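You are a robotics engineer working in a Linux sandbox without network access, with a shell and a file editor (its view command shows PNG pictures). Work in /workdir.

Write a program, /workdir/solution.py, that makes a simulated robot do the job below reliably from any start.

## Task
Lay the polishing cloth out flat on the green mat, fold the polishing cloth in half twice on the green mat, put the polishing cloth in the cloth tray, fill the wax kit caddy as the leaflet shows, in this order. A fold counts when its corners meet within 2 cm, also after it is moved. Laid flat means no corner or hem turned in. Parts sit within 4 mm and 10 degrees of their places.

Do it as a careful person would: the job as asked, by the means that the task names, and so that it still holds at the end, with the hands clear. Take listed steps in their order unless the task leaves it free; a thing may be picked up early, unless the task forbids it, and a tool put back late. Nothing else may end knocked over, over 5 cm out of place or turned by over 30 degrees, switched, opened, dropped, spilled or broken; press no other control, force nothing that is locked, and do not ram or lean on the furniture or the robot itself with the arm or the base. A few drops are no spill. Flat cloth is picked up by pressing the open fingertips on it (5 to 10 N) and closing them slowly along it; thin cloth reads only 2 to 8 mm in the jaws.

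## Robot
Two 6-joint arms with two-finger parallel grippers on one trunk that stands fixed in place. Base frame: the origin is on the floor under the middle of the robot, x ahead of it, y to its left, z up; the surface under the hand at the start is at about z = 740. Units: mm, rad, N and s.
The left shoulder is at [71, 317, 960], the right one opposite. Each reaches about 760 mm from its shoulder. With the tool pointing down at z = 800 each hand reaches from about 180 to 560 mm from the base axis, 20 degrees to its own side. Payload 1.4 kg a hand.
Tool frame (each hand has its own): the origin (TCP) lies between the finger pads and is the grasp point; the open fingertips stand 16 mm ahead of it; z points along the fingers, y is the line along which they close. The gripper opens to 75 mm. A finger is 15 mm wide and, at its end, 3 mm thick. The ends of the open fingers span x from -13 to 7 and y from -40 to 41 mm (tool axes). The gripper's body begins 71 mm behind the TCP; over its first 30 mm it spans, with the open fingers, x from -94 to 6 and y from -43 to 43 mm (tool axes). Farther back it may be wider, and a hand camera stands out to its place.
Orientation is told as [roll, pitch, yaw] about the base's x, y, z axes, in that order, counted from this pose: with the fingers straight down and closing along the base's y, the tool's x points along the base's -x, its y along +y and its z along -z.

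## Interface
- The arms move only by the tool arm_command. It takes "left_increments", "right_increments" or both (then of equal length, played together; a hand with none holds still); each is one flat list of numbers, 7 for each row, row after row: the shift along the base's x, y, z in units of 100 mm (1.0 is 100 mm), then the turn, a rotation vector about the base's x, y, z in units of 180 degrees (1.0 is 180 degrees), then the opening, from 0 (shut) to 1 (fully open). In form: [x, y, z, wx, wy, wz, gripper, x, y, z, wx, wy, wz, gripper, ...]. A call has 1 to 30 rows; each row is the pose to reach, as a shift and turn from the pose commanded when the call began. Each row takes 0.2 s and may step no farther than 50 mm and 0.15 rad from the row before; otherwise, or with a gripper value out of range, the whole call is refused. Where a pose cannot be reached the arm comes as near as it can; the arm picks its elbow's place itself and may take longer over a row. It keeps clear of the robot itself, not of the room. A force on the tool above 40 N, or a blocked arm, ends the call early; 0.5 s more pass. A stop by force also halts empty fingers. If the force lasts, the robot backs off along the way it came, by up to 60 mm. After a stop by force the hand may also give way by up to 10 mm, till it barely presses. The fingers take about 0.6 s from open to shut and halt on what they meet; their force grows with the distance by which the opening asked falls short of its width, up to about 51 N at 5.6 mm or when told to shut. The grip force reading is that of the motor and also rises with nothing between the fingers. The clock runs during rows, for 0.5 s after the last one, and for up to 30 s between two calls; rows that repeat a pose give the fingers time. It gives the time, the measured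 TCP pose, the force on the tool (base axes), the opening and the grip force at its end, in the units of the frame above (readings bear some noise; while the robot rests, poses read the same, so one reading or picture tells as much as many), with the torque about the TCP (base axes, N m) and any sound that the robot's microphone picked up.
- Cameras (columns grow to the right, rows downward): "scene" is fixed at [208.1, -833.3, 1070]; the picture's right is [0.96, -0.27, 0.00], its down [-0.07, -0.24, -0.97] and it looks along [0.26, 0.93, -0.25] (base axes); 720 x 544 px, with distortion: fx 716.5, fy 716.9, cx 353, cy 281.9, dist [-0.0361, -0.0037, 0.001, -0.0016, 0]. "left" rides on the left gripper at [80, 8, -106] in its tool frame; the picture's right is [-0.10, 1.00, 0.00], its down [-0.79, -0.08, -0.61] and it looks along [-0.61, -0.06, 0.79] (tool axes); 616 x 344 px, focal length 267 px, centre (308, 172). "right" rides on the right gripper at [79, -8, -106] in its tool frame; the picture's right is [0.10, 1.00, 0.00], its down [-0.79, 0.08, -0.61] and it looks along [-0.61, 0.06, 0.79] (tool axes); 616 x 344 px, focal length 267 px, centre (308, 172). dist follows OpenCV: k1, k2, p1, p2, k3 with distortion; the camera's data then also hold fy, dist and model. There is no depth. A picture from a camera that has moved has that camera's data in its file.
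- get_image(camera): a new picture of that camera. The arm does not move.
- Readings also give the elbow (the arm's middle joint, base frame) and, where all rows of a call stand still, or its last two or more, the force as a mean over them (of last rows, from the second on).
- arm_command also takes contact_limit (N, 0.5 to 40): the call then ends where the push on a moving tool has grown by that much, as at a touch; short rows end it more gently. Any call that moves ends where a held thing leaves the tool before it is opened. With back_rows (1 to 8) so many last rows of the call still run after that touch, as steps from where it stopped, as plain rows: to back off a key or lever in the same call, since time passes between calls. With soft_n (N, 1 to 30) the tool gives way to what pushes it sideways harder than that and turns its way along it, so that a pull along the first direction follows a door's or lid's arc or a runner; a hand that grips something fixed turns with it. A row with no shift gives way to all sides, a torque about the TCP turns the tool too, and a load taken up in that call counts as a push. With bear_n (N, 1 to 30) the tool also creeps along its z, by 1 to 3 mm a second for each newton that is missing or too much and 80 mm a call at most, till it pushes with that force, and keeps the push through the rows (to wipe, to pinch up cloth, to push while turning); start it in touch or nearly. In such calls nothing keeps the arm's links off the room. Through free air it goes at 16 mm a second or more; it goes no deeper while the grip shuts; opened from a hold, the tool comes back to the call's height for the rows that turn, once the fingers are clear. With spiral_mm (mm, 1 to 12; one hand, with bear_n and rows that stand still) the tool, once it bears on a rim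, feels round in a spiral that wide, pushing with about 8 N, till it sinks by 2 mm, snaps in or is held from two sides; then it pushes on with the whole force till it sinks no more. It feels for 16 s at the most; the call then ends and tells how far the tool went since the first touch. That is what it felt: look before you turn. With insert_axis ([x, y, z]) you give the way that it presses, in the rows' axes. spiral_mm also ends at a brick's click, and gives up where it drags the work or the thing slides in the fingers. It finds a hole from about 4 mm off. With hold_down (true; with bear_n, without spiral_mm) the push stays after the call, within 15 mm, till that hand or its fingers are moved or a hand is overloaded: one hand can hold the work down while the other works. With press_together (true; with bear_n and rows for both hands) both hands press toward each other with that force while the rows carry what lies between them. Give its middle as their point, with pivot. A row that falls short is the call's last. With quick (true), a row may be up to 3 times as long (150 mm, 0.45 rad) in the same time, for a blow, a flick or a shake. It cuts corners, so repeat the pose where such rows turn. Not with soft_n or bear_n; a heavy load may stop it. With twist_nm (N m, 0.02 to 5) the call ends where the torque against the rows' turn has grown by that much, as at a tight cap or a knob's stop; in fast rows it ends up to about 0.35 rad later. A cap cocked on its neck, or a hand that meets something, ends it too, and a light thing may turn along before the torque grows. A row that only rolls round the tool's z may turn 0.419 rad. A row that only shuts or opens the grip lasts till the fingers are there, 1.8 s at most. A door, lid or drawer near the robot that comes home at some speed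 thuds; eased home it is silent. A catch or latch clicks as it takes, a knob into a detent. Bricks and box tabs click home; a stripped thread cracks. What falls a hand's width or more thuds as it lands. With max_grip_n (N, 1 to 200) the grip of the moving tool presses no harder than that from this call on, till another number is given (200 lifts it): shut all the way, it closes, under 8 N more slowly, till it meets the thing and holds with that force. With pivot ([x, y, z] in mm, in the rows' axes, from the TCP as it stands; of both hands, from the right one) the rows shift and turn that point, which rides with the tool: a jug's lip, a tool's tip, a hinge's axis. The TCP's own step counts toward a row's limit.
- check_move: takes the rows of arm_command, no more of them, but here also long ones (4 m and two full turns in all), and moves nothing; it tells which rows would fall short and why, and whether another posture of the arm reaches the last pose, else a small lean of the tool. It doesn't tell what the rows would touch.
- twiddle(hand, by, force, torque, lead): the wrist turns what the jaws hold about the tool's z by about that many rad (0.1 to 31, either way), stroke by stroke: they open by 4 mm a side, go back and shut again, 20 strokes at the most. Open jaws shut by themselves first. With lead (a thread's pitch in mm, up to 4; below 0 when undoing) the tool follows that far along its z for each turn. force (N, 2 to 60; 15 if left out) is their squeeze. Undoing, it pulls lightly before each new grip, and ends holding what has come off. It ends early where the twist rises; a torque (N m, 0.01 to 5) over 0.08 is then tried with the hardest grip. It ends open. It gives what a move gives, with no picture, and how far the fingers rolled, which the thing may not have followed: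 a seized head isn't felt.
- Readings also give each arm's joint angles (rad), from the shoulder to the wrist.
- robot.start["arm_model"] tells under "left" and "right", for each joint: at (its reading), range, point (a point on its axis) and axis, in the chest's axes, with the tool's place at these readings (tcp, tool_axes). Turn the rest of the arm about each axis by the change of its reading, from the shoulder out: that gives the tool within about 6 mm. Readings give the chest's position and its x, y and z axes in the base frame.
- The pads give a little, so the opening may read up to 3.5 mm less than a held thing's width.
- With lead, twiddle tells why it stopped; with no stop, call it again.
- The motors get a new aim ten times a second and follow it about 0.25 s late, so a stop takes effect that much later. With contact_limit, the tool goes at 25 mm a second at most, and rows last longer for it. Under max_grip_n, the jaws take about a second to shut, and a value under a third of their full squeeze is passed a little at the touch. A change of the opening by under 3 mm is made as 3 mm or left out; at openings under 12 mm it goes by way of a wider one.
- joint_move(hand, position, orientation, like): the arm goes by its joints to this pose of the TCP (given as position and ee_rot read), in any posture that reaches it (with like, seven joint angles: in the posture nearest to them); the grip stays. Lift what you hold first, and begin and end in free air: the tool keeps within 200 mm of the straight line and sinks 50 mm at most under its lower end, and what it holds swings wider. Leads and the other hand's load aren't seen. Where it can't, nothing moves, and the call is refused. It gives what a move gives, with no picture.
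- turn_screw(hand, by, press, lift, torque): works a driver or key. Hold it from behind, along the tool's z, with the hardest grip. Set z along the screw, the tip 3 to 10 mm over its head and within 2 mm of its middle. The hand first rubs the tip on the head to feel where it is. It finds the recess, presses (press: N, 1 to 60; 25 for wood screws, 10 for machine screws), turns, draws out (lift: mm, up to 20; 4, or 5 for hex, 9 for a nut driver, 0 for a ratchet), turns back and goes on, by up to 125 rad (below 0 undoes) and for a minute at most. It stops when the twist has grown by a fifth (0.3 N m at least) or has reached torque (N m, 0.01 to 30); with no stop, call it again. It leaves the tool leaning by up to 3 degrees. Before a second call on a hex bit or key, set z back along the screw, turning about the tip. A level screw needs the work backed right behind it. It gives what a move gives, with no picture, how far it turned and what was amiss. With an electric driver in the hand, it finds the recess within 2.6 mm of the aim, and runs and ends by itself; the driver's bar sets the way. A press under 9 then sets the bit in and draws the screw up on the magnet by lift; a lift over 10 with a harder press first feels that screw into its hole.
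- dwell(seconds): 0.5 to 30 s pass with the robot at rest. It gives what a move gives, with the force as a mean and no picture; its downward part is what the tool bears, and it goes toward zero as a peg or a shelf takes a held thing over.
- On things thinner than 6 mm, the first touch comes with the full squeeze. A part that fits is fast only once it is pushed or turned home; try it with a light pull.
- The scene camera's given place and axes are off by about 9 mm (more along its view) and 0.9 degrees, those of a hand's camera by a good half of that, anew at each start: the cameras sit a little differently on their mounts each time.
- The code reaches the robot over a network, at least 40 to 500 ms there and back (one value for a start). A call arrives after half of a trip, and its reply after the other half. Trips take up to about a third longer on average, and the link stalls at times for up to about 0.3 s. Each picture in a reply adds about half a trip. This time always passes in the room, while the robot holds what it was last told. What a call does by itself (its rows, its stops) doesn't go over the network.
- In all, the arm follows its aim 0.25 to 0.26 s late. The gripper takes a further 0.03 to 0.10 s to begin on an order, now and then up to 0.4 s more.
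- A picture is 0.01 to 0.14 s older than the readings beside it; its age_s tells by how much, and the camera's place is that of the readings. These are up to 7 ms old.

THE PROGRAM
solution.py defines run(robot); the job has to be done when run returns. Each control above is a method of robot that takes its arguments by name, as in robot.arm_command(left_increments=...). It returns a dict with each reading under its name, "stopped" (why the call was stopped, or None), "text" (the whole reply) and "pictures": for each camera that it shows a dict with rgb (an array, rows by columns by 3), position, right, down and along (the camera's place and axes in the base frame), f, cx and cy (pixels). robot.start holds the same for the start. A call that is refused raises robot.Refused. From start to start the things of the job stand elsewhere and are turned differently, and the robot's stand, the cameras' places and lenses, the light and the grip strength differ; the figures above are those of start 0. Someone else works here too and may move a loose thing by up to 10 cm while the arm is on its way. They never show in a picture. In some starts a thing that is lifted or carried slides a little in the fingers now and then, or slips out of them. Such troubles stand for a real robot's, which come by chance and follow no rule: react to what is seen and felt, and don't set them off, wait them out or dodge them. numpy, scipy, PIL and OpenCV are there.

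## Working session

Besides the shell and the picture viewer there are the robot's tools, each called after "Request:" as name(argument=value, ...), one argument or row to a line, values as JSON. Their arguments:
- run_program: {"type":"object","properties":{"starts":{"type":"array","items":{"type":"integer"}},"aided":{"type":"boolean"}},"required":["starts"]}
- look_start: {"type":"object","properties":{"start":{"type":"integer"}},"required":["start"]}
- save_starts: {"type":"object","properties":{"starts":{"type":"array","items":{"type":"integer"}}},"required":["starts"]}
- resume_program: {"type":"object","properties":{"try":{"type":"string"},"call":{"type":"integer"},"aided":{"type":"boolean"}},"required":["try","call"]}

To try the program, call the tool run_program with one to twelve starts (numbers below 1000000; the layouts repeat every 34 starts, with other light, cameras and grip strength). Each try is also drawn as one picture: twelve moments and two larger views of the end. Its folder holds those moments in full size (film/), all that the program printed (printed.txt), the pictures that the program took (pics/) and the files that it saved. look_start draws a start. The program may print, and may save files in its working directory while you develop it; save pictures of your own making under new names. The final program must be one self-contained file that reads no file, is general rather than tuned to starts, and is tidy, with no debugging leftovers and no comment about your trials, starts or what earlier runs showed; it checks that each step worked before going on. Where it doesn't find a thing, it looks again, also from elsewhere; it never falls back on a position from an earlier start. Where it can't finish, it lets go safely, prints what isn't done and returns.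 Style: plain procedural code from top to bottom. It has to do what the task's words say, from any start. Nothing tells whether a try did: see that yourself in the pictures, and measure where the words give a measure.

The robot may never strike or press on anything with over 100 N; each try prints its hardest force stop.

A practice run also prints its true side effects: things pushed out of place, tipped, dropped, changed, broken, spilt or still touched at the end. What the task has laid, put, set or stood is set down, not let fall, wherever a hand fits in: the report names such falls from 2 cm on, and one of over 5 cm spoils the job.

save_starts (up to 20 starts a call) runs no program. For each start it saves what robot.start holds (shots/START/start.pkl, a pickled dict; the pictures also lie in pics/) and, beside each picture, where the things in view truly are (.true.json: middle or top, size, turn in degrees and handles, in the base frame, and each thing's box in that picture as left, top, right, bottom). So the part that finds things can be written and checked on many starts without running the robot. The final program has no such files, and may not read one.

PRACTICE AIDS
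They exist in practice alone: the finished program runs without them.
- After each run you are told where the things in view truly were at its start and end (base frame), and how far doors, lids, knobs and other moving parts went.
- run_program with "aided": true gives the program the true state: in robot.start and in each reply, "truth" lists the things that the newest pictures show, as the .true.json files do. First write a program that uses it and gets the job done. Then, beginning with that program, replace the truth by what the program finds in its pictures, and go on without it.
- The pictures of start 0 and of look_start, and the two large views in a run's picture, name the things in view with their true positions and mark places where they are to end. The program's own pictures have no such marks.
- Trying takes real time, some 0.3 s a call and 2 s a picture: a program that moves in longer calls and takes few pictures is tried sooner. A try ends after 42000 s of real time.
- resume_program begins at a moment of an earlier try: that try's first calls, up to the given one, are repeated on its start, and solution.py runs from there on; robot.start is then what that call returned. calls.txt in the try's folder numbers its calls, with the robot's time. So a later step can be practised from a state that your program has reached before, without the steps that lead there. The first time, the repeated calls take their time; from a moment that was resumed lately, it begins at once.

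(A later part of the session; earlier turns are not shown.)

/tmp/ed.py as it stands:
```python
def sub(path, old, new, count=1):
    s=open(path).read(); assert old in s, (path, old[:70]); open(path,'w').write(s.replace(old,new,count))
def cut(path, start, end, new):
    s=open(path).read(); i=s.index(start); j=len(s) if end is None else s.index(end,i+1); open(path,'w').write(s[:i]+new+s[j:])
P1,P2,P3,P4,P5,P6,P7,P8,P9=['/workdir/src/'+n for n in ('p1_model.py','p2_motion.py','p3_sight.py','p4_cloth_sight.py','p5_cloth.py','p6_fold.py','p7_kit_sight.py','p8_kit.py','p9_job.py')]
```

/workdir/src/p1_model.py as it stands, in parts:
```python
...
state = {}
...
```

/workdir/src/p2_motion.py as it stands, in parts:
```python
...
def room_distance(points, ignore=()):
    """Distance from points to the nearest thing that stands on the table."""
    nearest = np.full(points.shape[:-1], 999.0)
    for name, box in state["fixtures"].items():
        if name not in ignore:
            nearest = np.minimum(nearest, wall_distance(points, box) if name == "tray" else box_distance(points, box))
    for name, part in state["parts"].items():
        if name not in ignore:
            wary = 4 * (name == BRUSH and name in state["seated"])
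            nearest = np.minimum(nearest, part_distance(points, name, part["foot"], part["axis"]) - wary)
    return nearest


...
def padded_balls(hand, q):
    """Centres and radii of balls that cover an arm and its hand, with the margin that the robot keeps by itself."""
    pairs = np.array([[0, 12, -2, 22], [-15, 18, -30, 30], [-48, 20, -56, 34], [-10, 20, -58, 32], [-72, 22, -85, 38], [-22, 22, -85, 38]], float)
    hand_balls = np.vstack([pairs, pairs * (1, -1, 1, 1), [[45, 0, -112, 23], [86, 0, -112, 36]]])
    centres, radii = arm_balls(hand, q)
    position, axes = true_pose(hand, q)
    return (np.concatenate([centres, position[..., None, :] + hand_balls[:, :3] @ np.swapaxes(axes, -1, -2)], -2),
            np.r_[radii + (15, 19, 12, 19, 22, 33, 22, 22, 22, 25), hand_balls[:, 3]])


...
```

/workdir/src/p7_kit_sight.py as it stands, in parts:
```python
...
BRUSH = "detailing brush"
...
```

```bash
cd /workdir; cat > /tmp/e3.py <<'EOF'
exec(open('/tmp/ed.py').read())
sub(P2,'radii + (15, 19, 12, 19, 22, 33, 22, 22, 22, 25)','radii + (12, 12, 15, 12, 22, 24, 22, 22, 22, 18)')
sub(P2,'''            wary = 4 * (name == BRUSH and name in state["seated"])
''','''            wary = state["margin"] + 4 * (name == BRUSH and name in state["seated"])
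''')
EOF
python3 /tmp/e3.py; grep -n "state.update" src/*.py | cut -c1-260; for s in 2 19 20; do echo "== $s"; grep -E "ACT open|ACT take|ACT fetch|TAIL|PINCHED|TRACES|DONE|TRUTH held|CORNERS|FLAT$|GIVEUP" runs/037_start$s/log.txt | sed -E 's/ +/ /g; s/^ ?([0-9]+)\.[0-9] [0-9]+/\1/; s/sides.*diag/diag/; s/ spread.*//' | awk '{print substr($0,1,135)}' | awk '/FLAT$/{print; exit} {print}' | head -75; done
```

```text
src/p1_model.py:237:    state.update(robot=robot, reading=robot.start, aim={}, goal={}, sense={}, push={}, grip={}, mount={}, lens={},
src/x_resume.py:8:    state.update(robot=robot, aim={}, goal={}, sense={}, push={}, grip={}, holding={}, pictures=[], t0=time.time(), floor=870, pace=1, detail=1, **kept)
== 2
72 CORNERS [[-94, 57], [-74, -72], [124, 15], [70, 117]] sides [130. 216. 115. 174.] [222. 237.] area 0.271 [96, 130, 126, 112]
72 ACT open False
72 ACT take left [124.1 15.3]
86 PINCHED [('left', 4.0, 0, 328, 0)]
98 TRUTH held [[71, 66, 1], [129, 231, 29], [84, 0, 1], [-67, -20, 1]] open 0.32 top 47.0 diag [ 67. 320.]
102 TAIL [301, 257]
109 ACT take left [-78.2 -13. ]
126 PINCHED [('left', 2.3, 0, 222, 16)]
142 TRUTH held [[43, -22, 1], [-67, -127, 5], [29, -36, 15], [118, 229, 0]] open 0.48 top 35.0 diag [ 24. 401.]
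148 TAIL [385]
148 ACT take right [ -66.8 -124.9]
163 PINCHED [('right', 0.0, 0, 52, 0)]
170 ACT take right [ -69.8 -124. ]
184 PINCHED [('right', 2.3, 0, 54, 0)]
193 TRUTH held [[-72, -9, 2], [190, -199, 27], [-38, -59, 1], [81, 226, 7]] open 0.51 top 28.0 diag [ 60. 439.]
206 DONE open_up False
216 CORNERS [[-67, 0], [-27, -67], [209, -195], [105, 222]] sides [ 78. 269. 430. 281.] [338. 317.] area 0.519 [69, 93, 95, 119]
216 ACT open True
242 PINCHED [('left', 2.0, 0, -82, -16), ('right', 2.3, 7, 136, -8)]
251 TRUTH held [[-77, -4, 1], [173, -188, 29], [-30, -57, 1], [86, 225, 11]] open 0.5 top 33.0 diag [ 71. 422.]
269 ACT take left [-75. -5.1]
282 PINCHED [('left', 2.6, 7, -34, 0)]
297 DONE open_up False
308 CORNERS [[91, 205], [130, -169], [164, -152], [125, 185]] sides [376. 38. 340. 40.] [364. 354.] area 0.247 [73, 93]
308 ACT open False
308 ACT take left [ 133.2 -170.7]
320 PINCHED [('left', 3.3, 0, 258, 0)]
337 TRUTH held [[-9, -47, 1], [131, 239, 17], [74, 68, 12], [-64, -125, 1]] open 0.35 top 58.0 diag [142. 413.]
340 TAIL [381]
357 ACT take left [ -62. -122.7]
373 PINCHED [('left', 0.0, 0, 243, 0)]
379 ACT take left [ -58.6 -121.3]
391 PINCHED [('left', 2.3, 0, 241, 0)]
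407 TRUTH held [[13, 10, 1], [-33, -168, 4], [25, -37, 2], [133, 243, 17]] open 0.51 top 30.0 diag [ 49. 443.]
413 TAIL [408, 330]
413 ACT take right [ -31.8 -166.3]
427 PINCHED [('right', 2.3, 0, 73, 0)]
438 TRUTH held [[-138, 120, 1], [-58, -150, 2], [-103, 0, 1], [99, 238, 25]] open 0.44 top 55.0 diag [125. 419.]
442 DONE open_up False
454 CORNERS [[-21, 196], [-142, -25], [-53, -148], [108, 235]] sides [252. 151. 415. 135.] [345. 361.] area 0.430 [75, 63, 119, 124]
454 ACT open False
454 ACT take left [ -53.2 -148.1]
470 PINCHED [('left', 2.6, 0, 277, 0)]
485 TRUTH held [[26, -49, 14], [126, 223, 35], [86, 13, 20], [-116, -105, 1]] open 0.43 top 51.0 diag [ 86. 409.]
491 TAIL [393, 291]
499 ACT take left [-114.1 -103.2]
513 PINCHED [('left', 2.6, 45, 307, -24)]
525 TRUTH held [[-83, 90, 3], [49, -170, 5], [11, -46, 10], [118, 232, 13]] open 0.47 top 37.0 diag [165. 408.]
531 TAIL [393]
531 ACT take right [ 49.2 -169.5]
545 PINCHED [('right', 2.3, 0, 76, 0)]
554 TRUTH held [[-82, 13, 5], [182, -207, 11], [-37, -75, 1], [92, 207, 15]] open 0.5 top 30.0 diag [ 99. 424.]
574 TRACES [307.1 58. ]
574 ACT take left [-80.9 14.2]
589 PINCHED [('left', 2.6, 0, -42, 0)]
597 ACT take right [-35.7 -74.5]
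612 PINCHED [('right', 2.6, 0, 71, 0)]
620 TRUTH held [[88, 201, 1], [40, -108, 1], [182, -201, 1], [-62, 30, 1]] open 0.46 top 29.0 diag [413. 172.]
630 ACT take left [-61.1 29.5]
643 PINCHED [('left', 2.3, 0, -48, 0)]
651 TRUTH held [[191, 163, -2], [185, -175, 14], [-32, -181, 1], [-34, 169, 2]] open 0.76 top 24.0 diag [410. 408.]
666 DONE open_up True
677 CORNERS [[-110, 176], [-108, -178], [174, -185], [184, 165]] sides [354. 282. 351. 293.] [459. 450.] area 0.955 [94, 104, 93, 100, 
703 DONE pull_taut True
714 CORNERS [[-100, 177], [-108, -178], [188, -185], [192, 166]] sides [354. 296. 351. 293.] [462. 456.] area 0.978 [88, 107, 95, 94]
734 DONE pull_taut True
746 CORNERS [[-99, 176], [-104, -178], [192, -184], [191, 167]] sides [354. 295. 351. 291.] [464. 454.] area 0.976 [87, 106, 96, 95]
766 DONE pull_taut True
778 CORNERS [[-98, 176], [-101, -179], [194, -184], [193, 167]] sides [355. 295. 351. 291.] [464. 453.] area 0.974 [85, 104, 98, 96]
778 FLAT
== 19
63 CORNERS [[-81, 87], [-75, -82], [74, -41], [95, 85]] sides [168. 155. 128. 176.] [200. 239.] area 0.284 [139, 107, 121, 97, 104]
63 ACT open False
63 ACT take left [-80.7 86.7]
76 PINCHED [('left', 2.6, 22, -8, 0)]
90 TRUTH held [[-10, -41, 1], [-73, -58, 1], [87, 95, 1], [34, 140, 10]] open 0.31 top 44.0 diag [167. 225.]
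104 TAIL [322, 282, 275]
112 ACT take left [-62.1 -68.9]
125 PINCHED [('left', 2.2, 0, 252, 0)]
141 TRUTH held [[-60, 7, 1], [133, 208, 23], [-37, 9, 9], [-21, -170, 2]] open 0.44 top 37.0 diag [ 24. 409.]
149 TAIL [390, 331]
149 ACT take right [ -20.6 -169.4]
163 PINCHED [('right', 0.0, 0, 72, 0)]
168 ACT take right [ -19. -170.9]
182 PINCHED [('right', 0.0, 0, 68, 0)]
187 ACT take right [ -24.3 -169.2]
201 PINCHED [('right', 2.6, 0, 67, 0)]
210 TRUTH held [[-87, -35, 2], [68, 201, 6], [-129, 6, 1], [122, -205, 26]] open 0.49 top 31.0 diag [ 59. 410.]
223 ACT take left [-128.4 5.7]
238 PINCHED [('left', 2.6, 7, -39, 0)]
254 DONE open_up False
261 CORNERS [[94, 174], [136, -204], [144, -204], [150, 181]] sides [380. 8. 385. 57.] [382. 385.] area 0.332 [65, 119, 113, 101, 112]
261 ACT open False
261 ACT take left [ 138.6 -205. ]
276 PINCHED [('left', 2.0, 45, 310, 40)]
288 TRUTH held [[9, -18, 5], [-154, -110, 7], [-73, 50, 1], [106, 220, 26]] open 0.38 top 45.0 diag [107. 421.]
297 TAIL [410, 361, 323, 251]
307 ACT take left [-155.2 -109.9]
325 PINCHED [('left', 1.8, 0, 230, 0)]
341 TRUTH held [[-54, -19, 1], [128, 225, 27], [-1, 55, 1], [62, -199, 21]] open 0.45 top 35.0 diag [ 91. 429.]
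350 TAIL [293]
360 ACT take left [-88.4 -13.7]
373 PINCHED [('left', 2.6, 22, 21, 0)]
387 TRUTH held [[119, 216, -2], [16, -109, 3], [-71, -99, 5], [-18, 62, 1]] open 0.38 top 36.0 diag [368. 174.]
401 TAIL [356, 327]
410 ACT take left [ -69.3 -101.2]
423 PINCHED [('left', 3.1, 0, 205, 0)]
439 TRUTH held [[-83, -104, 1], [51, 145, 1], [116, 213, 34], [-14, -45, 1]] open 0.32 top 44.0 diag [376. 201.]
448 TAIL [362, 316]
452 DONE open_up False
466 CORNERS [[86, 211], [-83, -102], [-16, -93], [133, 218]] sides [356. 68. 344. 47.] [320. 386.] area 0.314 [70, 115, 66]
466 ACT open False
466 ACT take left [132.8 217.7]
481 PINCHED [('left', 3.5, 0, 48, 28)]
495 TRUTH held [[-96, -95, 1], [56, 141, 1], [131, 220, 13], [-63, -15, 10]] open 0.31 top 40.0 diag [388. 196.]
503 TAIL [362, 307]
523 ACT take left [-95.2 -94.7]
540 PINCHED [('left', 2.4, 0, 216, 0)]
556 TRUTH held [[121, 224, 35], [-35, -44, 2], [-204, -88, 8], [36, 10, 9]] open 0.47 top 35.0 diag [451. 89.]
564 TAIL [424, 325]
564 ACT take right [-199.9 -87.2]
577 PINCHED [('right', 2.6, 0, 28, -12)]
587 TRUTH held [[68, 241, 26], [-79, -58, 12], [119, -227, 12], [-79, 24, 1]] open 0.47 top 35.0 diag [471. 83.]
600 TRACES [200.4 69.7]
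600 ACT take left [-89.9 10.9]
614 PINCHED [('left', 2.4, 7, -38, 0)]
621 ACT take right [-76.2 -57.1]
636 PINCHED [('right', 2.6, 0, 70, 12)]
645 TRUTH held [[-114, 60, 1], [95, -214, 7], [44, -87, 1], [61, 198, 1]] open 0.46 top 31.0 diag [216. 413.]
653 ACT take left [-111.9 57.5]
668 PINCHED [('left', 2.2, 0, -61, 0)]
677 TRUTH held [[-70, 163, 1], [-73, -189, 8], [163, -183, 5], [154, 157, 13]] open 0.8 top 33.0 diag [417. 414.]
691 DONE open_up True
703 CORNERS [[-124, 162], [-139, -196], [157, -191], [150, 159]] sides [358. 296. 350. 274.] [451. 457.] area 0.956 [97, 115, 93, 91]
724 DONE pull_taut True
738 CORNERS [[-140, 162], [-144, -196], [155, -192], [149, 157]] sides [358. 299. 348. 289.] [460. 459.] area 0.981 [95, 115, 94, 90]
760 DONE pull_taut True
774 CORNERS [[-142, 162], [-146, -195], [149, -192], [149, 157]] sides [358. 295. 349. 291.] [459. 459.] area 0.982 [93, 110, 93, 96]
774 CORNERS [[-142, 162], [-146, -195], [149, -192], [149, 157]] sides [358. 295. 349. 291.] [459. 459.] area 0.982 [93, 110, 93, 96]
774 FLAT
== 20
84 CORNERS [[-170, -98], [-133, -126], [49, -49], [16, 47]] sides [ 47. 198. 102. 236.] [225. 229.] area 0.244 [125, 126, 112, 132, 112
84 ACT open False
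84 ACT take right [-170.9 -105.5]
97 PINCHED [('right', 2.5, -22, -3, 0)]
111 TRUTH held [[-118, 71, 1], [35, 21, 1], [94, -190, 1], [33, 12, 1]] open 0.37 top 43.0 diag [336. 9.]
119 TAIL [356, 272]
129 ACT take right [-117.3 69.7]
142 PINCHED [('right', 2.5, 0, 131, 0)]
158 TRUTH held [[130, -222, 20], [-57, 3, 1], [-60, 190, 16], [6, 29, 1]] open 0.38 top 30.0 diag [454. 68.]
167 TAIL [424, 254]
167 ACT take left [-54.8 192. ]
180 PINCHED [('left', 2.3, 0, -76, 0)]
190 TRUTH held [[69, -238, 17], [-98, 67, 1], [109, 213, 39], [18, 15, 1]] open 0.46 top 40.0 diag [453. 127.]
209 ACT take left [-96.5 66.5]
223 PINCHED [('left', 2.3, 0, -61, 4)]
249 DONE open_up False
263 CORNERS [[146, 211], [7, -167], [61, -189], [195, 115]] sides [402. 58. 332. 108.] [409. 339.] area 0.374 [118, 59, 134, 91]
263 ACT open False
263 ACT take right [ 7.1 -166.7]
278 PINCHED [('right', 2.5, -22, -1, 0)]
292 TRUTH held [[124, -225, 5], [-8, 64, 3], [-77, 167, 14], [33, -34, 1]] open 0.33 top 40.0 diag [441. 106.]
301 TAIL [419, 328]
310 ACT take right [-73.3 169.5]
324 PINCHED [('right', 3.2, 0, 128, 0)]
340 TRUTH held [[-139, 99, 21], [36, -47, 4], [128, -219, 20], [27, 55, 1]] open 0.38 top 49.0 diag [415. 102.]
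349 TAIL [395, 314, 273]
349 ACT take left [-146.3 98.6]
363 PINCHED [('left', 3.9, 0, -57, 0)]
372 TRUTH held [[117, 210, 24], [-71, -50, 20], [72, -216, 18], [-35, 81, 21]] open 0.39 top 52.0 diag [428. 136.]
386 TRACES [ 35.5 176.1]
386 ACT take right [-70.7 -50.9]
401 PINCHED [('right', 0.0, -14, 52, 0)]
410 ACT take right [-72. -49.5]
424 PINCHED [('right', 2.1, -14, 48, 0)]
432 ACT take left [-40.2 71.3]
448 PINCHED [('left', 2.3, 0, -68, 20)]
457 TRUTH held [[110, 49, 1], [34, -197, 17], [-105, -73, 2], [91, 210, 10]] open 0.48 top 31.0 diag [247. 411.]
468 ACT take right [-103. -74.1]
482 PINCHED [('right', 2.5, 0, 61, 0)]
491 TRUTH held [[166, 190, 4], [168, -157, 1], [-60, -168, 1], [-60, 179, 9]] open 0.77 top 36.0 diag [423. 406.]
506 DONE open_up True
519 CORNERS [[-89, 168], [-134, -181], [159, -162], [158, 182]] sides [352. 293. 344. 247.] [413. 466.] area 0.873 [103, 91, 105, 88]
542 DONE pull_taut True
561 CORNERS [[-96, 161], [-165, -186], [130, -182], [145, 162]] sides [354. 295. 345. 241.] [411. 465.] area 0.874 [103, 89, 108, 90]
561 ACT open False
561 ACT take right [144.6 161.8]
576 PINCHED [('right', 2.3, 0, 45, 40)]
588 TRUTH held [[124, -216, 25], [-29, 89, 24], [-151, 139, 1], [28, 36, 1]] open 0.44 top 30.0 diag [450. 81.]
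597 TAIL [426, 365, 330]
597 ACT take left [-151.2 137.7]
611 PINCHED [('left', 2.5, 0, -56, 0)]
621 TRUTH held [[65, -230, 23], [-102, 66, 1], [119, 230, 16], [-85, 1, 1]] open 0.47 top 23.0 diag [463. 67.]
640 TRACES [125.2 47.4]
644 ACT take left [-101.8 65.2]
658 PINCHED [('left', 2.3, 0, -61, 4)]
665 ACT take right [-82.4 1.3]
680 PINCHED [('right', 2.5, -7, 33, 20)]
689 TRUTH held [[-10, -108, 12], [94, 200, 11], [-101, 103, 1], [50, -212, 1]] open 0.44 top 34.0 diag [230. 414.]
696 ACT take left [-99.6 97.7]
710 PINCHED [('left', 2.3, 0, -67, 0)]
719 TRUTH held [[163, -160, 1], [168, 185, 5], [-58, 181, 1], [-74, -172, 1]] open 0.82 top 31.0 diag [406. 431.]
734 DONE open_up True
746 CORNERS [[-130, 196], [-119, -150], [158, -160], [166, 190]] sides [347. 278. 350. 296.] [458. 444.] area 0.930 [103, 92, 91, 113]
767 DONE pull_taut True
780 CORNERS [[-132, 195], [-134, -154], [158, -158], [163, 189]] sides [349. 291. 347. 295.] [457. 453.] area 0.951 [101, 96, 91, 100]
802 DONE pull_taut True
815 CORNERS [[-139, 198], [-146, -157], [147, -157], [155, 194]] sides [355. 293. 351. 294.] [456. 462.] area 0.983 [102, 96, 94, 99]
815 CORNERS [[-139, 198], [-146, -157], [147, -157], [155, 194]] sides [355. 293. 351. 294.] [456. 462.] area 0.983 [102, 96, 94, 99]
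815 FLAT
```

```bash
cd /workdir; for s in 11 32 22 28 19 15 26 20 2; do echo "== $s"; awk '/FLAT$/{f=1} /CORNERS/&&!f{c=$0} /TRUTH/&&!f{t=$0} f&&!p{print t; print c; p=1} f&&/TRUTH (survey|held|tray|st)|FOLDED|DONE|GIVEUP/{print} /STOWED|GIVEUP/{exit}' runs/037_start$s/log.txt | sed -E 's/ +/ /g; s/^ ?([0-9]+)\.[0-9] [0-9]+/\1/; s/ open [0-9.]+//; s/TRUTH //; s/\], \[/|/g; s/, /,/g' | sed -E '/CORNERS/!s/sides.*spread/spread/' | head -18; done
```

```text
== 11
551 survey [[-130,169,1|-158,-188,1|137,-201,1|162,143,1]] top 8.0 spread 460.4
551 CORNERS [[-130,168|-157,-187|137,-201|161,143]] sides [357. 295. 345. 292.] [456. 459.] area 0.984 [109,107,91,95]
577 held [[-80,157,1|160,-108,1|159,-110,2|-72,156,1]] top 26.0 spread 358.3
581 DONE fold_lengthwise True
592 survey [[-79,157,1|160,-107,1|159,-110,2|-72,155,1]] top 17.0 spread 357.7
592 FOLDED 364.9 x 154.5 share 0.501
679 held [[-27,117,2|-32,108,2|-28,99,1|-35,108,5]] top 35.0 spread 18.1
683 DONE fold_crosswise True
695 survey [[-27,117,3|-32,108,1|-28,99,1|-34,108,5]] top 21.0 spread 18.1
695 FOLDED 191.8 x 158.2 share 0.264
753 held [[91,-265,5|85,-265,4|85,-268,2|82,-270,7]] top 22.0 spread 10.5
757 DONE stow True
766 tray [[91,-265,5|85,-265,4|85,-268,2|82,-270,7]] top 18.0 spread 10.5
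766 FOLDED 185.0 x 154.0 share 0.254
== 32
429 survey [[-142,-155,1|-151,204,3|144,199,1|151,-150,9]] top 9.0 spread 465.4
429 CORNERS [[-151,204|-141,-155|156,-152|145,203]] sides [358. 297. 355. 296.] [470. 458.] area 0.994 [91,104,91,97]
453 held [[-75,-164,2|158,107,1|157,111,2|-69,-161,11]] top 25.0 spread 359.8
456 DONE fold_lengthwise True
470 survey [[-75,-164,3|158,107,1|157,111,2|-69,-161,11]] top 14.0 spread 359.8
470 FOLDED 367.2 x 155.5 share 0.510
575 held [[-96,-48,1|-76,-29,1|-77,-38,4|-98,-35,23]] top 36.0 spread 31.7
579 DONE fold_crosswise True
593 survey [[-97,-48,1|-76,-29,1|-77,-38,3|-100,-34,20]] top 32.0 spread 31.0
593 FOLDED 188.5 x 164.0 share 0.257
637 held [[-48,-246,16|-39,-246,12|-37,-250,5|-39,-248,19]] top 23.0 spread 16.1
640 DONE stow True
649 tray [[-49,-246,16|-39,-246,12|-38,-250,5|-40,-248,19]] top 21.0 spread 16.1
649 FOLDED 186.2 x 159.7 share 0.262
== 22
605 survey [[150,179,1|159,-170,10|-132,-178,1|-145,179,1]] top 10.0 spread 462.9
605 CORNERS [[-144,178|-131,-177|164,-173|148,180]] sides [355. 295. 353. 292.] [467. 453.] area 0.976 [84,104,95,100]
636 held [[-61,172,2|97,-142,11|96,-143,2|-66,176,1]] top 29.0 spread 357.8
640 DONE fold_lengthwise True
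651 survey [[-61,172,2|97,-142,11|96,-143,2|-66,176,1]] top 17.0 spread 357.8
651 FOLDED 366.0 x 153.6 share 0.499
748 held [[-50,87,7|-37,87,1|-35,101,2|-49,99,9]] top 38.0 spread 21.1
760 DONE fold_crosswise True
773 survey [[-43,94,8|-37,88,1|-35,101,2|-47,99,8]] top 18.0 spread 16.4
773 FOLDED 187.4 x 158.4 share 0.262
797 DONE stow False
810 survey [[-32,86,7|-37,88,1|-35,101,2|-44,95,12]] top 20.0 spread 16.1
810 GIVEUP the cloth could not be laid flat
== 28
380 survey [[155,-177,1|147,177,2|-148,176,1|-144,-182,1]] top 6.0 spread 465.2
380 CORNERS [[-147,176|-143,-181|154,-175|147,178]] sides [356. 297. 353. 294.] [462. 461.] area 0.985 [97,100,93,93]
414 held [[-68,-164,4|154,113,4|156,111,1|-72,-166,4]] top 21.0 spread 359.1
419 DONE fold_lengthwise True
431 survey [[-68,-163,4|154,113,4|156,111,1|-72,-166,4]] top 6.0 spread 359.1
431 FOLDED 365.7 x 155.2 share 0.499
542 held [[140,49,1|125,74,8|149,58,3|144,54,2]] top 41.0 spread 30.0
552 DONE fold_crosswise True
560 survey [[139,48,1|128,62,8|149,45,4|143,49,2]] top 29.0 spread 27.3
560 FOLDED 192.3 x 150.8 share 0.247
612 held [[15,-254,12|12,-261,2|21,-246,8|16,-249,11]] top 48.0 spread 18.5
622 DONE stow True
626 tray [[23,-256,12|20,-262,2|29,-248,2|24,-251,11]] top 39.0 spread 16.6
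626 FOLDED 177.8 x 153.5 share 0.171
636 survey [[23,-256,12|20,-262,2|29,-248,2|24,-251,11]] top 39.0 spread 16.6
636 GIVEUP the cloth could not be laid flat
== 19
774 survey [[-143,163,1|-145,-194,11|148,-192,5|147,151,13]] top 13.0 spread 459.0
774 CORNERS [[-142,162|-146,-195|149,-192|149,157]] sides [358. 295. 349. 291.] [459. 459.] area 0.982 [93,110,93,96]
802 held [[-134,113,3|192,-38,1|190,-39,9|-123,104,14]] top 27.0 spread 359.3
807 DONE fold_lengthwise True
816 survey [[-134,113,3|192,-38,1|190,-39,8|-122,104,14]] top 16.0 spread 359.3
816 FOLDED 363.3 x 152.3 share 0.494
901 held [[-19,118,6|-18,114,4|-4,100,1|0,92,18]] top 39.0 spread 34.4
908 DONE fold_crosswise True
915 survey [[-18,117,5|-17,114,3|-3,101,1|2,91,18]] top 30.0 spread 35.3
915 FOLDED 199.4 x 151.8 share 0.263
938 DONE stow False
950 survey [[-18,118,5|-17,114,3|-3,101,1|2,92,18]] top 29.0 spread 35.3
950 GIVEUP the cloth could not be laid flat
== 15
428 survey [[-103,175,1|-110,-184,1|184,-196,0|189,151,22]] top 22.0 spread 469.1
428 CORNERS [[-102,174|-111,-183|182,-195|194,155]] sides [356. 294. 350. 296.] [466. 455.] area 0.982 [99,104,93,95]
458 held [[21,183,1|178,-137,1|183,-146,1|22,162,26]] top 26.0 spread 366.7
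472 DONE fold_lengthwise True
482 survey [[21,183,1|178,-137,1|182,-145,1|23,161,26]] top 26.0 spread 365.4
482 FOLDED 370.5 x 153.0 share 0.503
593 held [[32,116,4|38,109,1|46,109,1|36,95,32]] top 35.0 spread 35.5
597 DONE fold_crosswise True
609 survey [[33,115,5|38,109,1|46,109,1|38,94,33]] top 33.0 spread 36.2
609 FOLDED 189.4 x 155.7 share 0.263
664 held [[105,-280,6|104,-284,2|108,-290,2|87,-295,33]] top 33.0 spread 37.8
667 DONE stow True
675 tray [[105,-280,6|104,-284,2|108,-290,2|87,-295,33]] top 33.0 spread 37.8
675 FOLDED 184.6 x 155.2 share 0.252
== 26
355 survey [[149,-153,1|136,196,2|-160,192,1|-144,-162,15]] top 15.0 spread 463.1
355 CORNERS [[-157,192|-144,-166|149,-152|136,196]] sides [357. 294. 348. 294.] [460. 457.] area 0.977 [96,99,93,93]
388 held [[-103,-169,5|182,41,4|184,49,1|-105,-165,1]] top 29.0 spread 360.4
398 DONE fold_lengthwise True
411 survey [[-103,-170,4|182,40,3|184,49,2|-105,-165,1]] top 19.0 spread 361.0
411 FOLDED 362.2 x 153.1 share 0.483
542 held [[-99,-55,1|42,19,1|13,24,1|-73,-20,1]] top 43.0 spread 159.2
558 DONE fold_crosswise True
573 survey [[-99,-55,1|41,19,1|13,24,1|-74,-20,1]] top 49.0 spread 158.4
573 FOLDED 164.1 x 160.6 share 0.204
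626 held [[-43,-304,2|73,-355,2|51,-325,2|0,-289,2]] top 52.0 spread 126.7
630 DONE stow True
643 tray [[-43,-298,2|73,-354,2|51,-325,2|1,-287,2]] top 49.0 spread 128.8
643 FOLDED 189.4 x 152.6 share 0.233
650 survey [[-43,-298,2|73,-354,2|51,-325,2|1,-287,2]] top 49.0 spread 128.8
650 GIVEUP the cloth could not be laid flat
== 20
815 survey [[148,-158,1|155,191,5|-141,198,1|-146,-158,1]] top 6.0 spread 460.9
815 CORNERS [[-139,198|-146,-157|147,-157|155,194]] sides [355. 293. 351. 294.] [456. 462.] area 0.983 [102,96,94,99]
847 held [[-128,-77,5|189,63,7|190,63,1|-137,-77,7]] top 27.0 spread 355.8
852 DONE fold_lengthwise True
861 survey [[-128,-77,5|188,63,7|190,63,1|-137,-77,7]] top 15.0 spread 355.8
861 FOLDED 366.7 x 154.3 share 0.505
983 held [[-109,11,2|28,33,9|-79,-40,1|-109,13,1]] top 42.0 spread 138.9
987 DONE fold_crosswise True
998 survey [[-110,13,2|24,35,12|-79,-40,1|-109,14,1]] top 50.0 spread 136.2
998 FOLDED 180.5 x 157.6 share 0.210
1053 held [[-37,-289,6|75,-363,2|-42,-281,2|-15,-274,10]] top 49.0 spread 142.9
1063 DONE stow True
1069 tray [[-37,-287,6|75,-363,2|-42,-279,2|-15,-272,10]] top 49.0 spread 144.0
1069 FOLDED 202.6 x 156.0 share 0.259
1082 survey [[-37,-287,6|75,-363,2|-42,-279,2|-15,-272,10]] top 49.0 spread 144.0
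1082 GIVEUP the cloth could not be laid flat
== 2
778 survey [[195,170,-2|195,-184,6|-102,-180,1|-100,176,1]] top 6.0 spread 465.5
778 CORNERS [[-98,176|-101,-179|194,-184|193,167]] sides [355. 295. 351. 291.] [464. 453.] area 0.974 [85,104,98,96]
803 held [[29,173,2|182,-146,10|181,-143,3|23,176,2]] top 25.0 spread 359.2
807 DONE fold_lengthwise True
818 survey [[30,173,2|182,-146,10|181,-143,3|23,176,3]] top 14.0 spread 359.2
818 FOLDED 365.4 x 151.6 share 0.496
933 held [[12,103,1|-6,93,1|-101,0,1|-115,15,1]] top 53.0 spread 154.5
937 DONE fold_crosswise True
946 survey [[12,103,1|-6,93,1|-101,-1,1|-115,15,1]] top 52.0 spread 154.5
946 FOLDED 212.0 x 210.6 share 0.315
950 survey [[12,103,1|-6,93,1|-101,-1,1|-115,15,1]] top 52.0 spread 154.5
950 GIVEUP the cloth could not be laid flat
```

```bash
cd /workdir; cat src/p6_fold.py; cat src/p9_job.py
```

```text
# ---------------------------------------------------------------- folding and stowing the cloth

PUSH_BACK, BITE, REGRIP, DRAG = 16.0, 5.5, 28.0, 16.0  # Lengths across the once folded cloth, from its hems on.
STRIP, PACKET = (368, 156, 0.465), (190, 165, 0.225)  # Greatest length and width, and least share of the area.


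def is_folded(outline, most_length, most_width, least_share):
    """Whether an outline is as small and as full as that of a cloth whose corners meet."""
    corners = fit_rectangle(outline)
    long, wide = length(corners[1:3] - corners[:2])
    log("FOLDED", "%.1f x %.1f" % (long, wide), "share %.3f" % share_of(outline))  #DEV
    if state.get("lenient") and long < most_length + 14 and wide < most_width + 16 and share_of(outline) > least_share - 0.03:  #DEV
        return True  #DEV
    return long < most_length and wide < most_width and share_of(outline) > least_share


def frame_of(outline, near=None):
    """The middle of a nearly oblong outline, and its axis that lies nearest to a way or to the mat's x."""
    corners = fit_rectangle(outline)
    sides = unit(np.roll(corners, -1, 0) - corners)
    return corners.mean(0), sides[np.argmax(sides @ (mat_way(0) if near is None else near))]


def border(outline, point, way):
    """Where a ray from a point inside leaves the outline."""
    along, aside = (outline - point) @ way, np.abs((outline - point) @ across(way))
    return point + way * np.mean(along[np.argsort(aside + 1000 * (along < 0))[:10]])


def edge_shift(hand, point, inward, aside=np.arange(-44, 45, 4)):
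    """How far inward from a point the hand's own camera sees the cloth begin."""
    view, steps = look(hand), np.arange(-30, 30, 0.5)
    view["tag"] = "edge"  #DEV
    points = at_height(point + steps[:, None] * inward + aside[:, None, None] * across(inward), MAT_Z + 1)
    colours, seen = sample(view["soft"], np.clip(project(view, points), -9, 9999)), sees(view, points)
    rows, first = np.arange(len(points)), np.argmax(seen & (colours[..., 0] > 1.3 * colours[..., 1]), 1)
    shifts = steps[first[(first > 5) & seen[rows, first - 5]]]
    log("EDGE", hand, shifts)  #DEV
    return np.median(shifts) if len(shifts) > 2 else 0.0


def bite_of(hand, plan, edge, inward):
    """How far inside an edge of the cloth the hand's camera sees the pressing fingertips."""
    place, axes = tool_pose(hand)
    tips = place + axes @ plan["axes"].T @ (at_height(plan["point"], MAT_Z + 2.5) - plan["place"])
    bite = (tips[:2] - edge) @ inward - edge_shift(hand, edge, inward)
    log("BITE", hand, bite, "aside", (tips[:2] - edge) @ across(inward))  #DEV
    return bite


def press_at_edge(hand, plan, edge, inward, bite):
    """Press with the fingertips that far inside an edge, guided by the hand's camera. Gives the plan as corrected, or None."""
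    plan = shifted(plan, edge + bite * inward - plan["point"])
    miss = 0.0
    if not state["push"][hand].any():
        if not hover(hand, plan):
            return None
        miss = -edge_shift(hand, edge, inward)
    for share in (1.0, 0.8, 0.7):
        plan = shifted(plan, -share * miss * inward)
        if not press({hand: plan}, PINCH_PUSH, 99):
            return None
        miss = bite_of(hand, plan, edge, inward) - bite
        if abs(miss) < 1 + bite / 4:
            break
    return dict(plan, bite=bite + miss)


def shifted(plan, shift):
    return dict(plan, place=plan["place"] + at_height(shift, 0), point=plan["point"] + shift)


def crosswise_pair(hem, crease):
    """Pinches at both ends of a folded strip's short middle line, with both cameras toward the crease; or None.

    The hand at the hem pinches upright, and then leans outward and drags the strip to make room for the other.
    """
    inward, pairs = unit(crease - hem), []

    def options(hand, point, changes, opening):
        return [plan for plan in pinch_options(hand, point, bearing(inward) + np.pi / 2, changes, (), opening, True) if plan["axes"][:2, 0] @ inward > 0]

    for outer in HANDS:
        first = min(options(outer, hem + BITE * inward, leeway(0), WIDE_RIDGE), key=lambda plan: abs(plan["tilt"] - 3 * DEG), default=None)
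        pair = first and best_pair({outer: options(outer, hem + (REGRIP - DRAG) * inward, leeway(0), 20.0),
                                    OTHER[outer]: options(OTHER[outer], crease - (DRAG + 12) * inward, leeway(7.5), 70.0)}, 200)
        if pair:
            pairs.append(dict(pair, outer=outer, first=first, cost=pair["cost"] + 2 * abs(first["tilt"] - 3 * DEG)))
    return min(pairs, key=lambda pair: pair["cost"], default=None)


def forward(way):
    """A way or its opposite, whichever leads away from the robot."""
    return way * np.sign(way[0])


def strip_places():
    """Places on the mat for the once folded cloth, with the way from its hems to its crease and a cost; the cheapest first."""
    places = []
    for degrees in (140, -140, 128, -128, 154, -154, 116, -116, 167, -167, 180):
        way = heading(degrees * DEG)
        room = np.maximum(MAT_HALF + 3 - np.abs(way) * SHORT / 4 - np.abs(across(way)) * LONG / 2, 0)
        xs, ys = (np.r_[np.linspace(-half, half, 1 + int(half // 16)), np.outer((-1, 1), half + np.array(beyond)).ravel()]
                  for half, beyond in zip(room, ((15, 38), (40,))))
        for place in np.transpose(combinations(xs, ys)):
            overhang, start = np.abs(place) - room, np.abs(place - 160 * way) + 165 * np.abs(across(way)) - MAT_HALF - 5
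            places.append((np.maximum(overhang, 0).sum() / 25 + np.maximum(start, 0).sum() / 300, from_local("mat", place), mat_way(degrees * DEG)))
    return sorted(places, key=lambda place: place[0])


def strip_place():
    """The middle of the once folded cloth, and the way across it, at which both hands can best work on it."""
    best = (np.inf, None, None)
    for cost, middle, way in strip_places():
        pair = cost + 1.2 < best[0] and crosswise_pair(middle - SHORT / 4 * way, middle + SHORT / 4 * way)
        if not pair or cost + pair["cost"] + 0.2 > best[0]:
            continue
        laying = {hand: pinch_options(hand, middle + (SHORT / 4 - 15) * way + side * (LONG / 2 - 16) * across(forward(way)), bearing(way), leeway(15))
                  for hand, side in zip(HANDS, (1, -1))}
        if not all(laying.values()):
            continue
        shifts = [within_reach({hand: at_height(plans[0]["point"] - behind * way, MAT_Z + height) for hand, plans in laying.items()},
                               {hand: plans[0]["axes"] for hand, plans in laying.items()}, way, most)
                  for behind, height, most in ((235, 170, 60), (120, 90, 20), (65, 46, 20))]
        if None not in shifts:
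            cost += pair["cost"] + 0.4 * sum(plans[0]["cost"] for plans in laying.values()) + np.abs(shifts).sum() / 60
            best = min(best, (cost, middle, way), key=lambda option: option[0])
    if best[1] is None:
        raise GiveUp("there is no place to fold the cloth")
    log("ACT strip", best[0])  #DEV
    return best[1:]


def fold_lengthwise(outline, place, way):
    """Pinch both ends of the long middle line, so that the halves hang side by side, and lay them down at a place."""
    middle, ahead = frame_of(outline)
    turning, options, ends = wrapped(bearing(forward(way)) - bearing(ahead)), {}, {}
    for hand, sign in zip(HANDS, (1, -1)):
        inside = middle + sign * (LONG / 2 - 28) * across(ahead)
        point = (border(outline, inside, ahead) + border(outline, inside, -ahead)) / 2
        point = border(outline, point, sign * across(ahead)) - sign * 16 * across(ahead)
        ends[hand] = place + (SHORT / 4 - 20) * way + sign * (LONG / 2 - 14) * across(forward(way))
        options[hand] = pinch_options(hand, point, bearing(ahead), leeway(15), [(ends[hand], turning)], 46.0)
    pair = best_pair(options)
    if pair is None:
        return False
    axes = {hand: tool_turn(plan["yaw"] + turning) for hand, plan in pair["plans"].items()}
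    log("ACT fold", pair["cost"], to_local("mat", place), bearing(way) / DEG)  #DEV
    held = pinch(pair["plans"], within=2.2) and lift_and_lay(laying_stops(ends, axes, way, SHORT / 2 - 22, 115, ((67, 30), (9, 26), (0, 5))), axes)
    if held:
        let_go(opening=24.0)
    return held


def towed(start, way):
    """Points for a hand that tows the folded cloth from a start into the tray, and how far the cloth has turned at each."""
    centre, share = state["fixtures"]["tray"][0][:2], np.linspace(0, 1, 41)[1:, None]
    end = centre + 75 * unit(centre - start)
    for _ in range(4):
        points = (1 - share) ** 2 * start + 2 * share * (1 - share) * (start + 45 * way) + share ** 2 * end
        tail, ways = start - 120 * way, []
        for point in points:
            ways.append(unit(point - tail))
            tail = point - 120 * ways[-1]
        end = centre + 82 * ways[-1]
    return points, wrapped(bearing(np.array(ways)) - bearing(way))


def towing_plan(ridge, way):
    """How the right hand can take the folded cloth's standing crease, lean forward with it and tow it to the tray; or None."""
    plans = pinch_options("right", ridge, bearing(way), leeway(0), (), 44.0, True)
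    if not plans:
        return None
    index, lean = combinations(np.arange(len(plans)), np.array([50, 45, 40, 35, 30, 20]) * DEG)
    axes = spun(lean[:, None] * np.cross(UP, at_height(way, 0))) @ np.array([plan["axes"] for plan in plans])[index]
    ends = at_height(ridge + 28 * way, MAT_Z + 11) - TIP_AHEAD * axes[..., 2]
    q = np.array([motor_angles("right", ends - back * axes[..., 2], axes) for back in (0, 55)])
    points, turning = towed(ridge + 38 * way, way)
    there = motor_angles("right", at_height(points[-1], MAT_Z + 30), turn(2, turning[-1]) @ axes)
    cost = np.array([plan["cost"] for plan in plans])[index] + 3 * (50 * DEG - lean) + 3 * np.clip(-slack(there), 0, 0.5)
    cost[(slack(q).min(0) < 0.01) | (clearance("right", q, 30.0, ("arm",)).min(0) < 1)] = np.inf
    best = np.argmin(cost)
    return {"cost": cost[best], "upright": plans[index[best]], "leaning": dict(plans[index[best]], place=ends[best], axes=axes[best]),
            "lean": lean[best], "there": slack(there[best]), "turning": turning[-1],  #DEV
            } if np.isfinite(cost[best]) else None


def second_lay(plans, inward, span, holder):
    """Where and which way the hands can best lay down the twice folded cloth: their last places and axes, and the way."""
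    places, best = [], (np.inf,)
    for degrees, x, y in itertools.product(np.arange(-195, 16, 15), (0, -35, 35, -70, 70), (0, -35, 35, -70, 70, 105)):
        way = mat_way(degrees * DEG)
        end, line = from_local("mat", (x, y)) + 85 * way, across(way) * np.sign(across(way) @ inward)
        turning = wrapped(bearing(line) - bearing(inward))
        corners = end + np.array([[20, 75], [20, -75], [-160, 75], [-160, -75], [-230, 60], [-230, -60]]) @ [way, line]
        if np.all(np.abs(to_local("mat", corners)) < MAT_HALF - np.array([3, 3, 3, 3, -10, -10])[:, None]):
            places.append((0.3 * abs(turning) + 0.5 * ((degrees + 90) * DEG) ** 2 + length((x, y)) / 300, end, way, line, turning))
    for cost, end, way, line, turning in sorted(places, key=lambda place: place[0]):
        if cost + 0.3 > best[0]:
            break
        ends = {holder: end + span / 2 * line, OTHER[holder]: end - span / 2 * line}
        axes, q = {hand: tool_turn(plan["yaw"] + turning, plan["tilt"]) for hand, plan in plans.items()}, {}
        for hand in HANDS:
            points = at_height(ends[hand] - np.outer([-5, 120, 245], way), MAT_Z + TIP_AHEAD + np.array([5, 89, 175]))
            options, costs = tilted_postures(hand, points, leaning(hand, points, axes[hand]))
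            q[hand], cost = options[np.arange(3), np.argmin(costs, 1)], cost + costs.min(1) @ (1, 0.3, 0.3)
        cost += np.nan_to_num(np.maximum(22 - arms_gap("left", q["left"], q["right"]), 0)) @ (1, 0.5, 0.5) / 50
        towing = cost + 0.3 < best[0] and towing_plan(end, way)
        if towing and cost + towing["cost"] < best[0]:
            best = (cost + towing["cost"], ends, axes, way)
    if len(best) == 1:
        raise GiveUp("there is no place to lay down the folded cloth")
    log("ACT lay2", best[0], to_local("mat", sum(best[1].values()) / 2), bearing(best[3]) / DEG)  #DEV
    return best[1:]


def strip_frame(outline, way):
    """The middles of a folded strip's hems and of its crease, and the way from those to this."""
    middle, inward = frame_of(outline, way)
    middle = (border(outline, middle - 40 * inward, across(inward)) + border(outline, middle - 40 * inward, -across(inward))) / 2
    return border(outline, middle, -inward), border(outline, middle, inward), inward


def close_round(hand, plan, height):
    """Lower the open jaws round a standing ridge, clear of the flat cloth beside it, and shut them."""
    state["holding"][hand] = plan
    slide(hand, plan["place"] + height * UP, plan["axes"], 12)
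    settle([hand])
    look(hand)["tag"] = "around"  #DEV
    return pick_up({hand: plan}, 2.0, 0.0)


def ridge_end(hand, edge, inward):
    """The top of the arch that a standing ridge makes in an edge of the cloth, as a hand sees it from outside."""
    edge = edge + edge_shift(hand, edge, inward, np.r_[-75:-44:5, 45:76:5]) * inward
    view = look(hand)
    view["tag"] = "arch"  #DEV
    aside, heights = np.arange(-20, 20.1, 0.5), np.arange(3, 70, 0.5)
    points = at_height(edge + np.tile(aside[:, None, None], (1, len(heights), 1)) * across(inward), MAT_Z + heights)
    red, green, _ = np.moveaxis(sample(view["soft"], np.clip(project(view, points), -9, 9999)), -1, 0)
    cloth = (red > 1.25 * green) & (red > 35)
    arch = np.where(cloth.any(1), np.argmax(cloth, 1), 0)
    top = np.nonzero(arch >= arch.max() - 8)[0]
    log("ACT arch", aside[top].mean(), heights[arch.max()])  #DEV
    return at_height(edge + aside[top].mean() * across(inward), MAT_Z + heights[arch.max()])


def raise_hems(hand, plan, hem, inward):
    """Gather a ridge in both hems of the strip. Gives the point of the hems' edge at which it stands, or None.

    A pinch takes one layer only, so the upper hem is pushed back first; it then rides on the lower one's ridge.
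    """
    plan = press_at_edge(hand, plan, hem, inward, 15.0)
    if not plan:
        return None
    hem, bared = plan["point"] - 15 * inward, 0.0
    for most in (PUSH_BACK, 8, 6):
        slide_pressing({hand: min(PUSH_BACK - bared, most) * inward}, BRUSH_PUSH)
        bared = bite_of(hand, plan, hem, inward) - plan["bite"]
        if bared > PUSH_BACK - 4.5:
            break
    ease_off()
    plan = press_at_edge(hand, plan, hem, inward, BITE)
    return plan["point"] - BITE * inward if plan and pick_up({hand: plan}, 4.0) else None


def fold_crosswise(outline, way):
    """Raise a ridge along the strip's short middle line, hang the strip by both its ends, and lay it down sideways.

    Gives the middle of the new crease, which still stands up, and the way in which the cloth was laid; or None.
    """
    hem, crease, inward = strip_frame(outline, way)
    pair = crosswise_pair(hem, crease)
    if pair is None:
        return None
    plans, outer, holder = pair["plans"], pair["outer"], OTHER[pair["outer"]]
    log("ACT fold2", outer, pair["cost"], [(hand[0], int(plan["change"] / DEG), int(plan["yaw"] / DEG), int(plan["tilt"] / DEG)) for hand, plan in [*pair["plans"].items(), ("first", pair["first"])]])  #DEV
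    park(holder)
    hem = raise_hems(outer, pair["first"], hem, inward)
    if hem is None:
        return None
    cloth_truth("hem")  #DEV
    plan = shifted(dict(plans[outer], opening=34.0), hem + REGRIP * inward - plans[outer]["point"])
    play({}, {outer: np.array([10.0, 20, plan["opening"]])})
    slide(outer, goal_pose(outer)[0] + 24 * UP, step=12)
    slide(outer, plan["place"] + 28 * UP - 12 * at_height(plan["axes"][:2, 2], 0), plan["axes"], 14)
    if not close_round(outer, plan, 7.0):
        return None
    cloth_truth("again")  #DEV
    carry({outer: [plan["place"] + at_height(-DRAG * inward, 24)]}, 5)
    cloth_truth("dragged")  #DEV
    look(outer)["tag"] = "dragged"  #DEV
    crease = hem + (SHORT / 2 - DRAG) * inward
    plan = shifted(dict(plans[holder], opening=50.0), crease - 12 * inward - plans[holder]["point"])
    if not hover(holder, plan):
        return None
    apex = ridge_end(holder, crease, -inward)
    if not close_round(holder, shifted(plan, apex[:2] - crease), max(apex[2] - MAT_Z - 14, 6)):
        return None
    cloth_truth("rim")  #DEV
    span = length((goal_pose("left")[0] - goal_pose("right")[0])[:2]) + 2
    log("ACT span", span)  #DEV
    ends, axes, way = second_lay(plans, inward, span, holder)
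    if not lift_and_lay(laying_stops(ends, axes, way, LONG / 2 - 22, 90, ((75, 32), (48, 12), (0, 9))), axes):
        return None
    ridge = sum(goal_pose(hand)[0] + TIP_AHEAD * goal_pose(hand)[1][:, 2] for hand in HANDS)[:2] / 2
    let_go(opening=20.0)
    return ridge, way


def draw_even(plans):
    """Take the folded cloth by its standing crease, lean that forward and draw it a little, so that all layers reach equally far."""
    place, axes = plans["leaning"]["place"], plans["leaning"]["axes"]
    log("ACT even", plans["upright"]["tilt"] / DEG, plans["lean"] / DEG, plans["there"], plans["turning"] / DEG)  #DEV
    park("left")
    if not (hover("right", plans["upright"]) and close_round("right", plans["upright"], 10.0)):
        return False
    cloth_truth("taken")  #DEV
    slide("right", place, axes, 4)
    look("right")["tag"] = "drawn"  #DEV
    cloth_truth("drawn")  #DEV
    play({}, {"right": np.array([8.0, 16, 22])})
    slide("right", place - 55 * axes[:, 2] + 4 * UP, axes, 12, rest=5)
    look("right")["tag"] = "clear"  #DEV
    cloth_truth("clear")  #DEV
    return True


def stow(ridge, way):
    """Even out the folded cloth, take it by its last crease and tow it over the rim into the tray, so that its layers stay together."""
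    plans = towing_plan(ridge, way)
    if not (plans and draw_even(plans)):
        return False
    plan = plans["leaning"]
    slide("right", plan["place"] + 3 * UP, plan["axes"], 10, grip=30.0)
    settle(["right"])
    look("right")["tag"] = "around"  #DEV
    if not pick_up({"right": plan}, 4.0, 0.0):
        return False
    cloth_truth("taken")  #DEV
    points, turning = towed(plan["place"][:2], way)
    axes, run = turn(2, turning) @ plan["axes"], np.r_[0, np.cumsum(length(np.diff(points, axis=0)))]
    fingers = at_height(points[-1], MAT_Z) + hand_points(22.0) @ axes[-1].T
    low = next((z for z in range(22, 38, 3) if wall_distance(fingers + z * UP, state["fixtures"]["tray"]).min() > 1), 38)
    points = at_height(points, MAT_Z + np.minimum(np.minimum(36 + 1.3 * run, 96), low + 1.1 * (run[-1] - run)))
    log("ACT stow", low, bearing(turn(2, turning[-1])[:2, :2] @ way) / DEG)  #DEV
    carry({"right": points[:22]}, 14, {"right": axes[21]}, ("tray",))
    cloth_truth("lifted")  #DEV
    held = carry({"right": points[22:]}, 14, {"right": axes[-1]}, ("tray",)) and holds()
    cloth_truth("held")  #DEV
    look("right")["tag"] = "held"  #DEV
    if held:
        let_go(opening=22.0, ignore=("tray",))
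    return held


def lies_in_tray():
    """Whether the cloth is still folded and has the tray all round it."""
    outline, views = survey_cloth_at_tray()
    if outline is None:
        return False
    ring = at_height(outline + 6 * outward_of(outline), MAT_Z + 2)
    blue = np.concatenate([sample(colour_shares(view)["blue"], np.clip(project(view, ring), -9, 9999))[sees(view, ring)] for view in views])
    log("RING", "%.2f" % blue.mean(), to_local("mat", outline.mean(0)), outline.mean(0) - state["fixtures"]["tray"][0][:2])  #DEV
    return is_folded(outline, *PACKET) and (blue.mean() > 0.8 or length(outline.mean(0) - state["fixtures"]["tray"][0][:2]) < 30 and blue.mean() > 0.5)
# ---------------------------------------------------------------- the job

PATIENCE = 3000.0  # After so many seconds the cloth is not begun on again.


def attempt(step, *arguments):
    """Run a step on the cloth and leave the cloth lying, whatever comes of it. Gives the step's result, or None."""
    try:
        result = step(*arguments)
    except (GiveUp, ValueError, IndexError):
        log("TROUBLE", traceback.format_exc())  #DEV
        result = None
    put_down()
    log("DONE", step.__name__, bool(result))  #DEV
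    return result


def smoothed():
    """Pull a nearly flat cloth taut, and again while that helps. Gives its outline and tips."""
    (outline, tips), least = survey_cloth(), 0.75
    for _ in range(3):
        share = share_of(outline)
        if share < least or lies_flat(outline, 5) or not attempt(pull_taut, outline):
            break
        (outline, tips), least = survey_cloth(), min(share + 0.03, 0.94)
    return outline, tips


def lay_flat():
    """Open up the cloth till it lies flat on the mat. Gives its outline."""
    for number in range(12):
        outline, tips = smoothed()
        if lies_flat(outline, 15):
            log("FLAT")  #DEV
            return outline
        if state["reading"]["time_s"] > PATIENCE:
            break
        if time.time() - state["t0"] > state.get("cap", 1e9):  #DEV
            break  #DEV
        attempt(open_up, outline, tips, number % 2 == 1)
    raise GiveUp("the cloth could not be laid flat")


def put_cloth_away():
    """Lay the cloth flat, fold it twice and put it in the tray. Where a step comes out badly, begin again."""
    place, way = strip_place()
    for _ in range(8):
        if not attempt(fold_lengthwise, lay_flat(), place, way):
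            continue
        outline = survey_cloth()[0]
        crease = is_folded(outline, *STRIP) and attempt(fold_crosswise, outline, way)
        if not (crease and is_folded(survey_cloth()[0], *PACKET)):
            continue
        survey_tray()
        if attempt(stow, *crease) and lies_in_tray():
            log("STOWED")  #DEV
            return
    raise GiveUp("the cloth could not be folded and put in the tray")


def let_go_of_all():
    """Set down what the hands hold, where they are, and draw them clear."""
    put_down()
    if state["load"]:
        place = goal_pose("left")[0]
        slide("left", at_height(place, TABLE_Z + 40), step=5, contact_limit=10)
        release_part(state["carried"], place, goal_pose("left")[1])


def run(robot):
    wake(robot)
    left_to_do = ["lay the cloth flat, fold it twice and put it in the tray", "fill the caddy"]
    try:
        survey_room(calibrate())
        put_cloth_away()
        left_to_do.pop(0)
        fill_caddy()
    except GiveUp as trouble:
        print("Stopped, as %s. Not done: %s." % (trouble, "; ".join(left_to_do)))
        let_go_of_all()
    for hand in HANDS:
        park(hand)
```

```bash
cd /workdir; ls runs | grep -E "^02[3-9]" | tr '\n' ' '; grep -n -i -B2 -A14 "iron" dev/e20.py dev/old/run_02[4-9]/* 2>/dev/null | head -40; for r in runs/024_*; do grep -E "TRUTH|ACT" $r/log.txt | sed -E 's/ +/ /g; s/sides.*spread/spread/' | head -8; done
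```

```text
023_start5 024_start5 025_start5 026_start5 027_start5 028_start5 029_start5  425.4 6 ACT brush [array([-45.4, 135.2]), array([ 152.6, -100.9])] {'left': array([-21.4, 26.4]), 'right': array([ 21.4, -26.4])} [(-14, 0), (30, 24)]
 444.8 82 TRUTH ironed [[171, -120, 5], [-49, 154, 2], [-57, 160, 1], [169, -111, 1]] open 0.52 top 8.0 sides [351. 10. 353. 10.] diag [361. 343.]
 455.5 107 TRUTH survey [[171, -120, 5], [-49, 154, 2], [-57, 160, 1], [169, -111, 1]] open 0.52 top 8.0 sides [351. 10. 353. 10.] diag [361. 343.]
 455.5 107 ACT fold2 left 0.9453078578810772 [('l', 0, 38, -24, 'camera in 0.9 lean in -0.4'), ('r', 0, 38, 32, 'camera in 0.8 lean in 0.5'), ('f', 0, 38, 4, 'camera in 1.0 lean in 0.1')]
 479.4 215 TRUTH hem [[171, -93, 6], [-38, 149, 3], [-40, 155, 1], [164, -83, 1]] open 0.49 top 27.0 sides [320. 7. 313. 13.] diag [326. 308.]
 481.4 227 TRUTH dragged [[172, -98, 6], [-23, 145, 3], [-26, 150, 1], [166, -84, 1]] open 0.45 top 61.0 sides [312. 6. 303. 16.] diag [317. 297.]
 497.0 333 TRUTH rim [[166, -99, 5], [-23, 142, 3], [-25, 147, 1], [163, -87, 1]] open 0.42 top 56.0 sides [306. 6. 300. 13.] diag [311. 295.]
 497.0 333 ACT span 122.30350183348288
```

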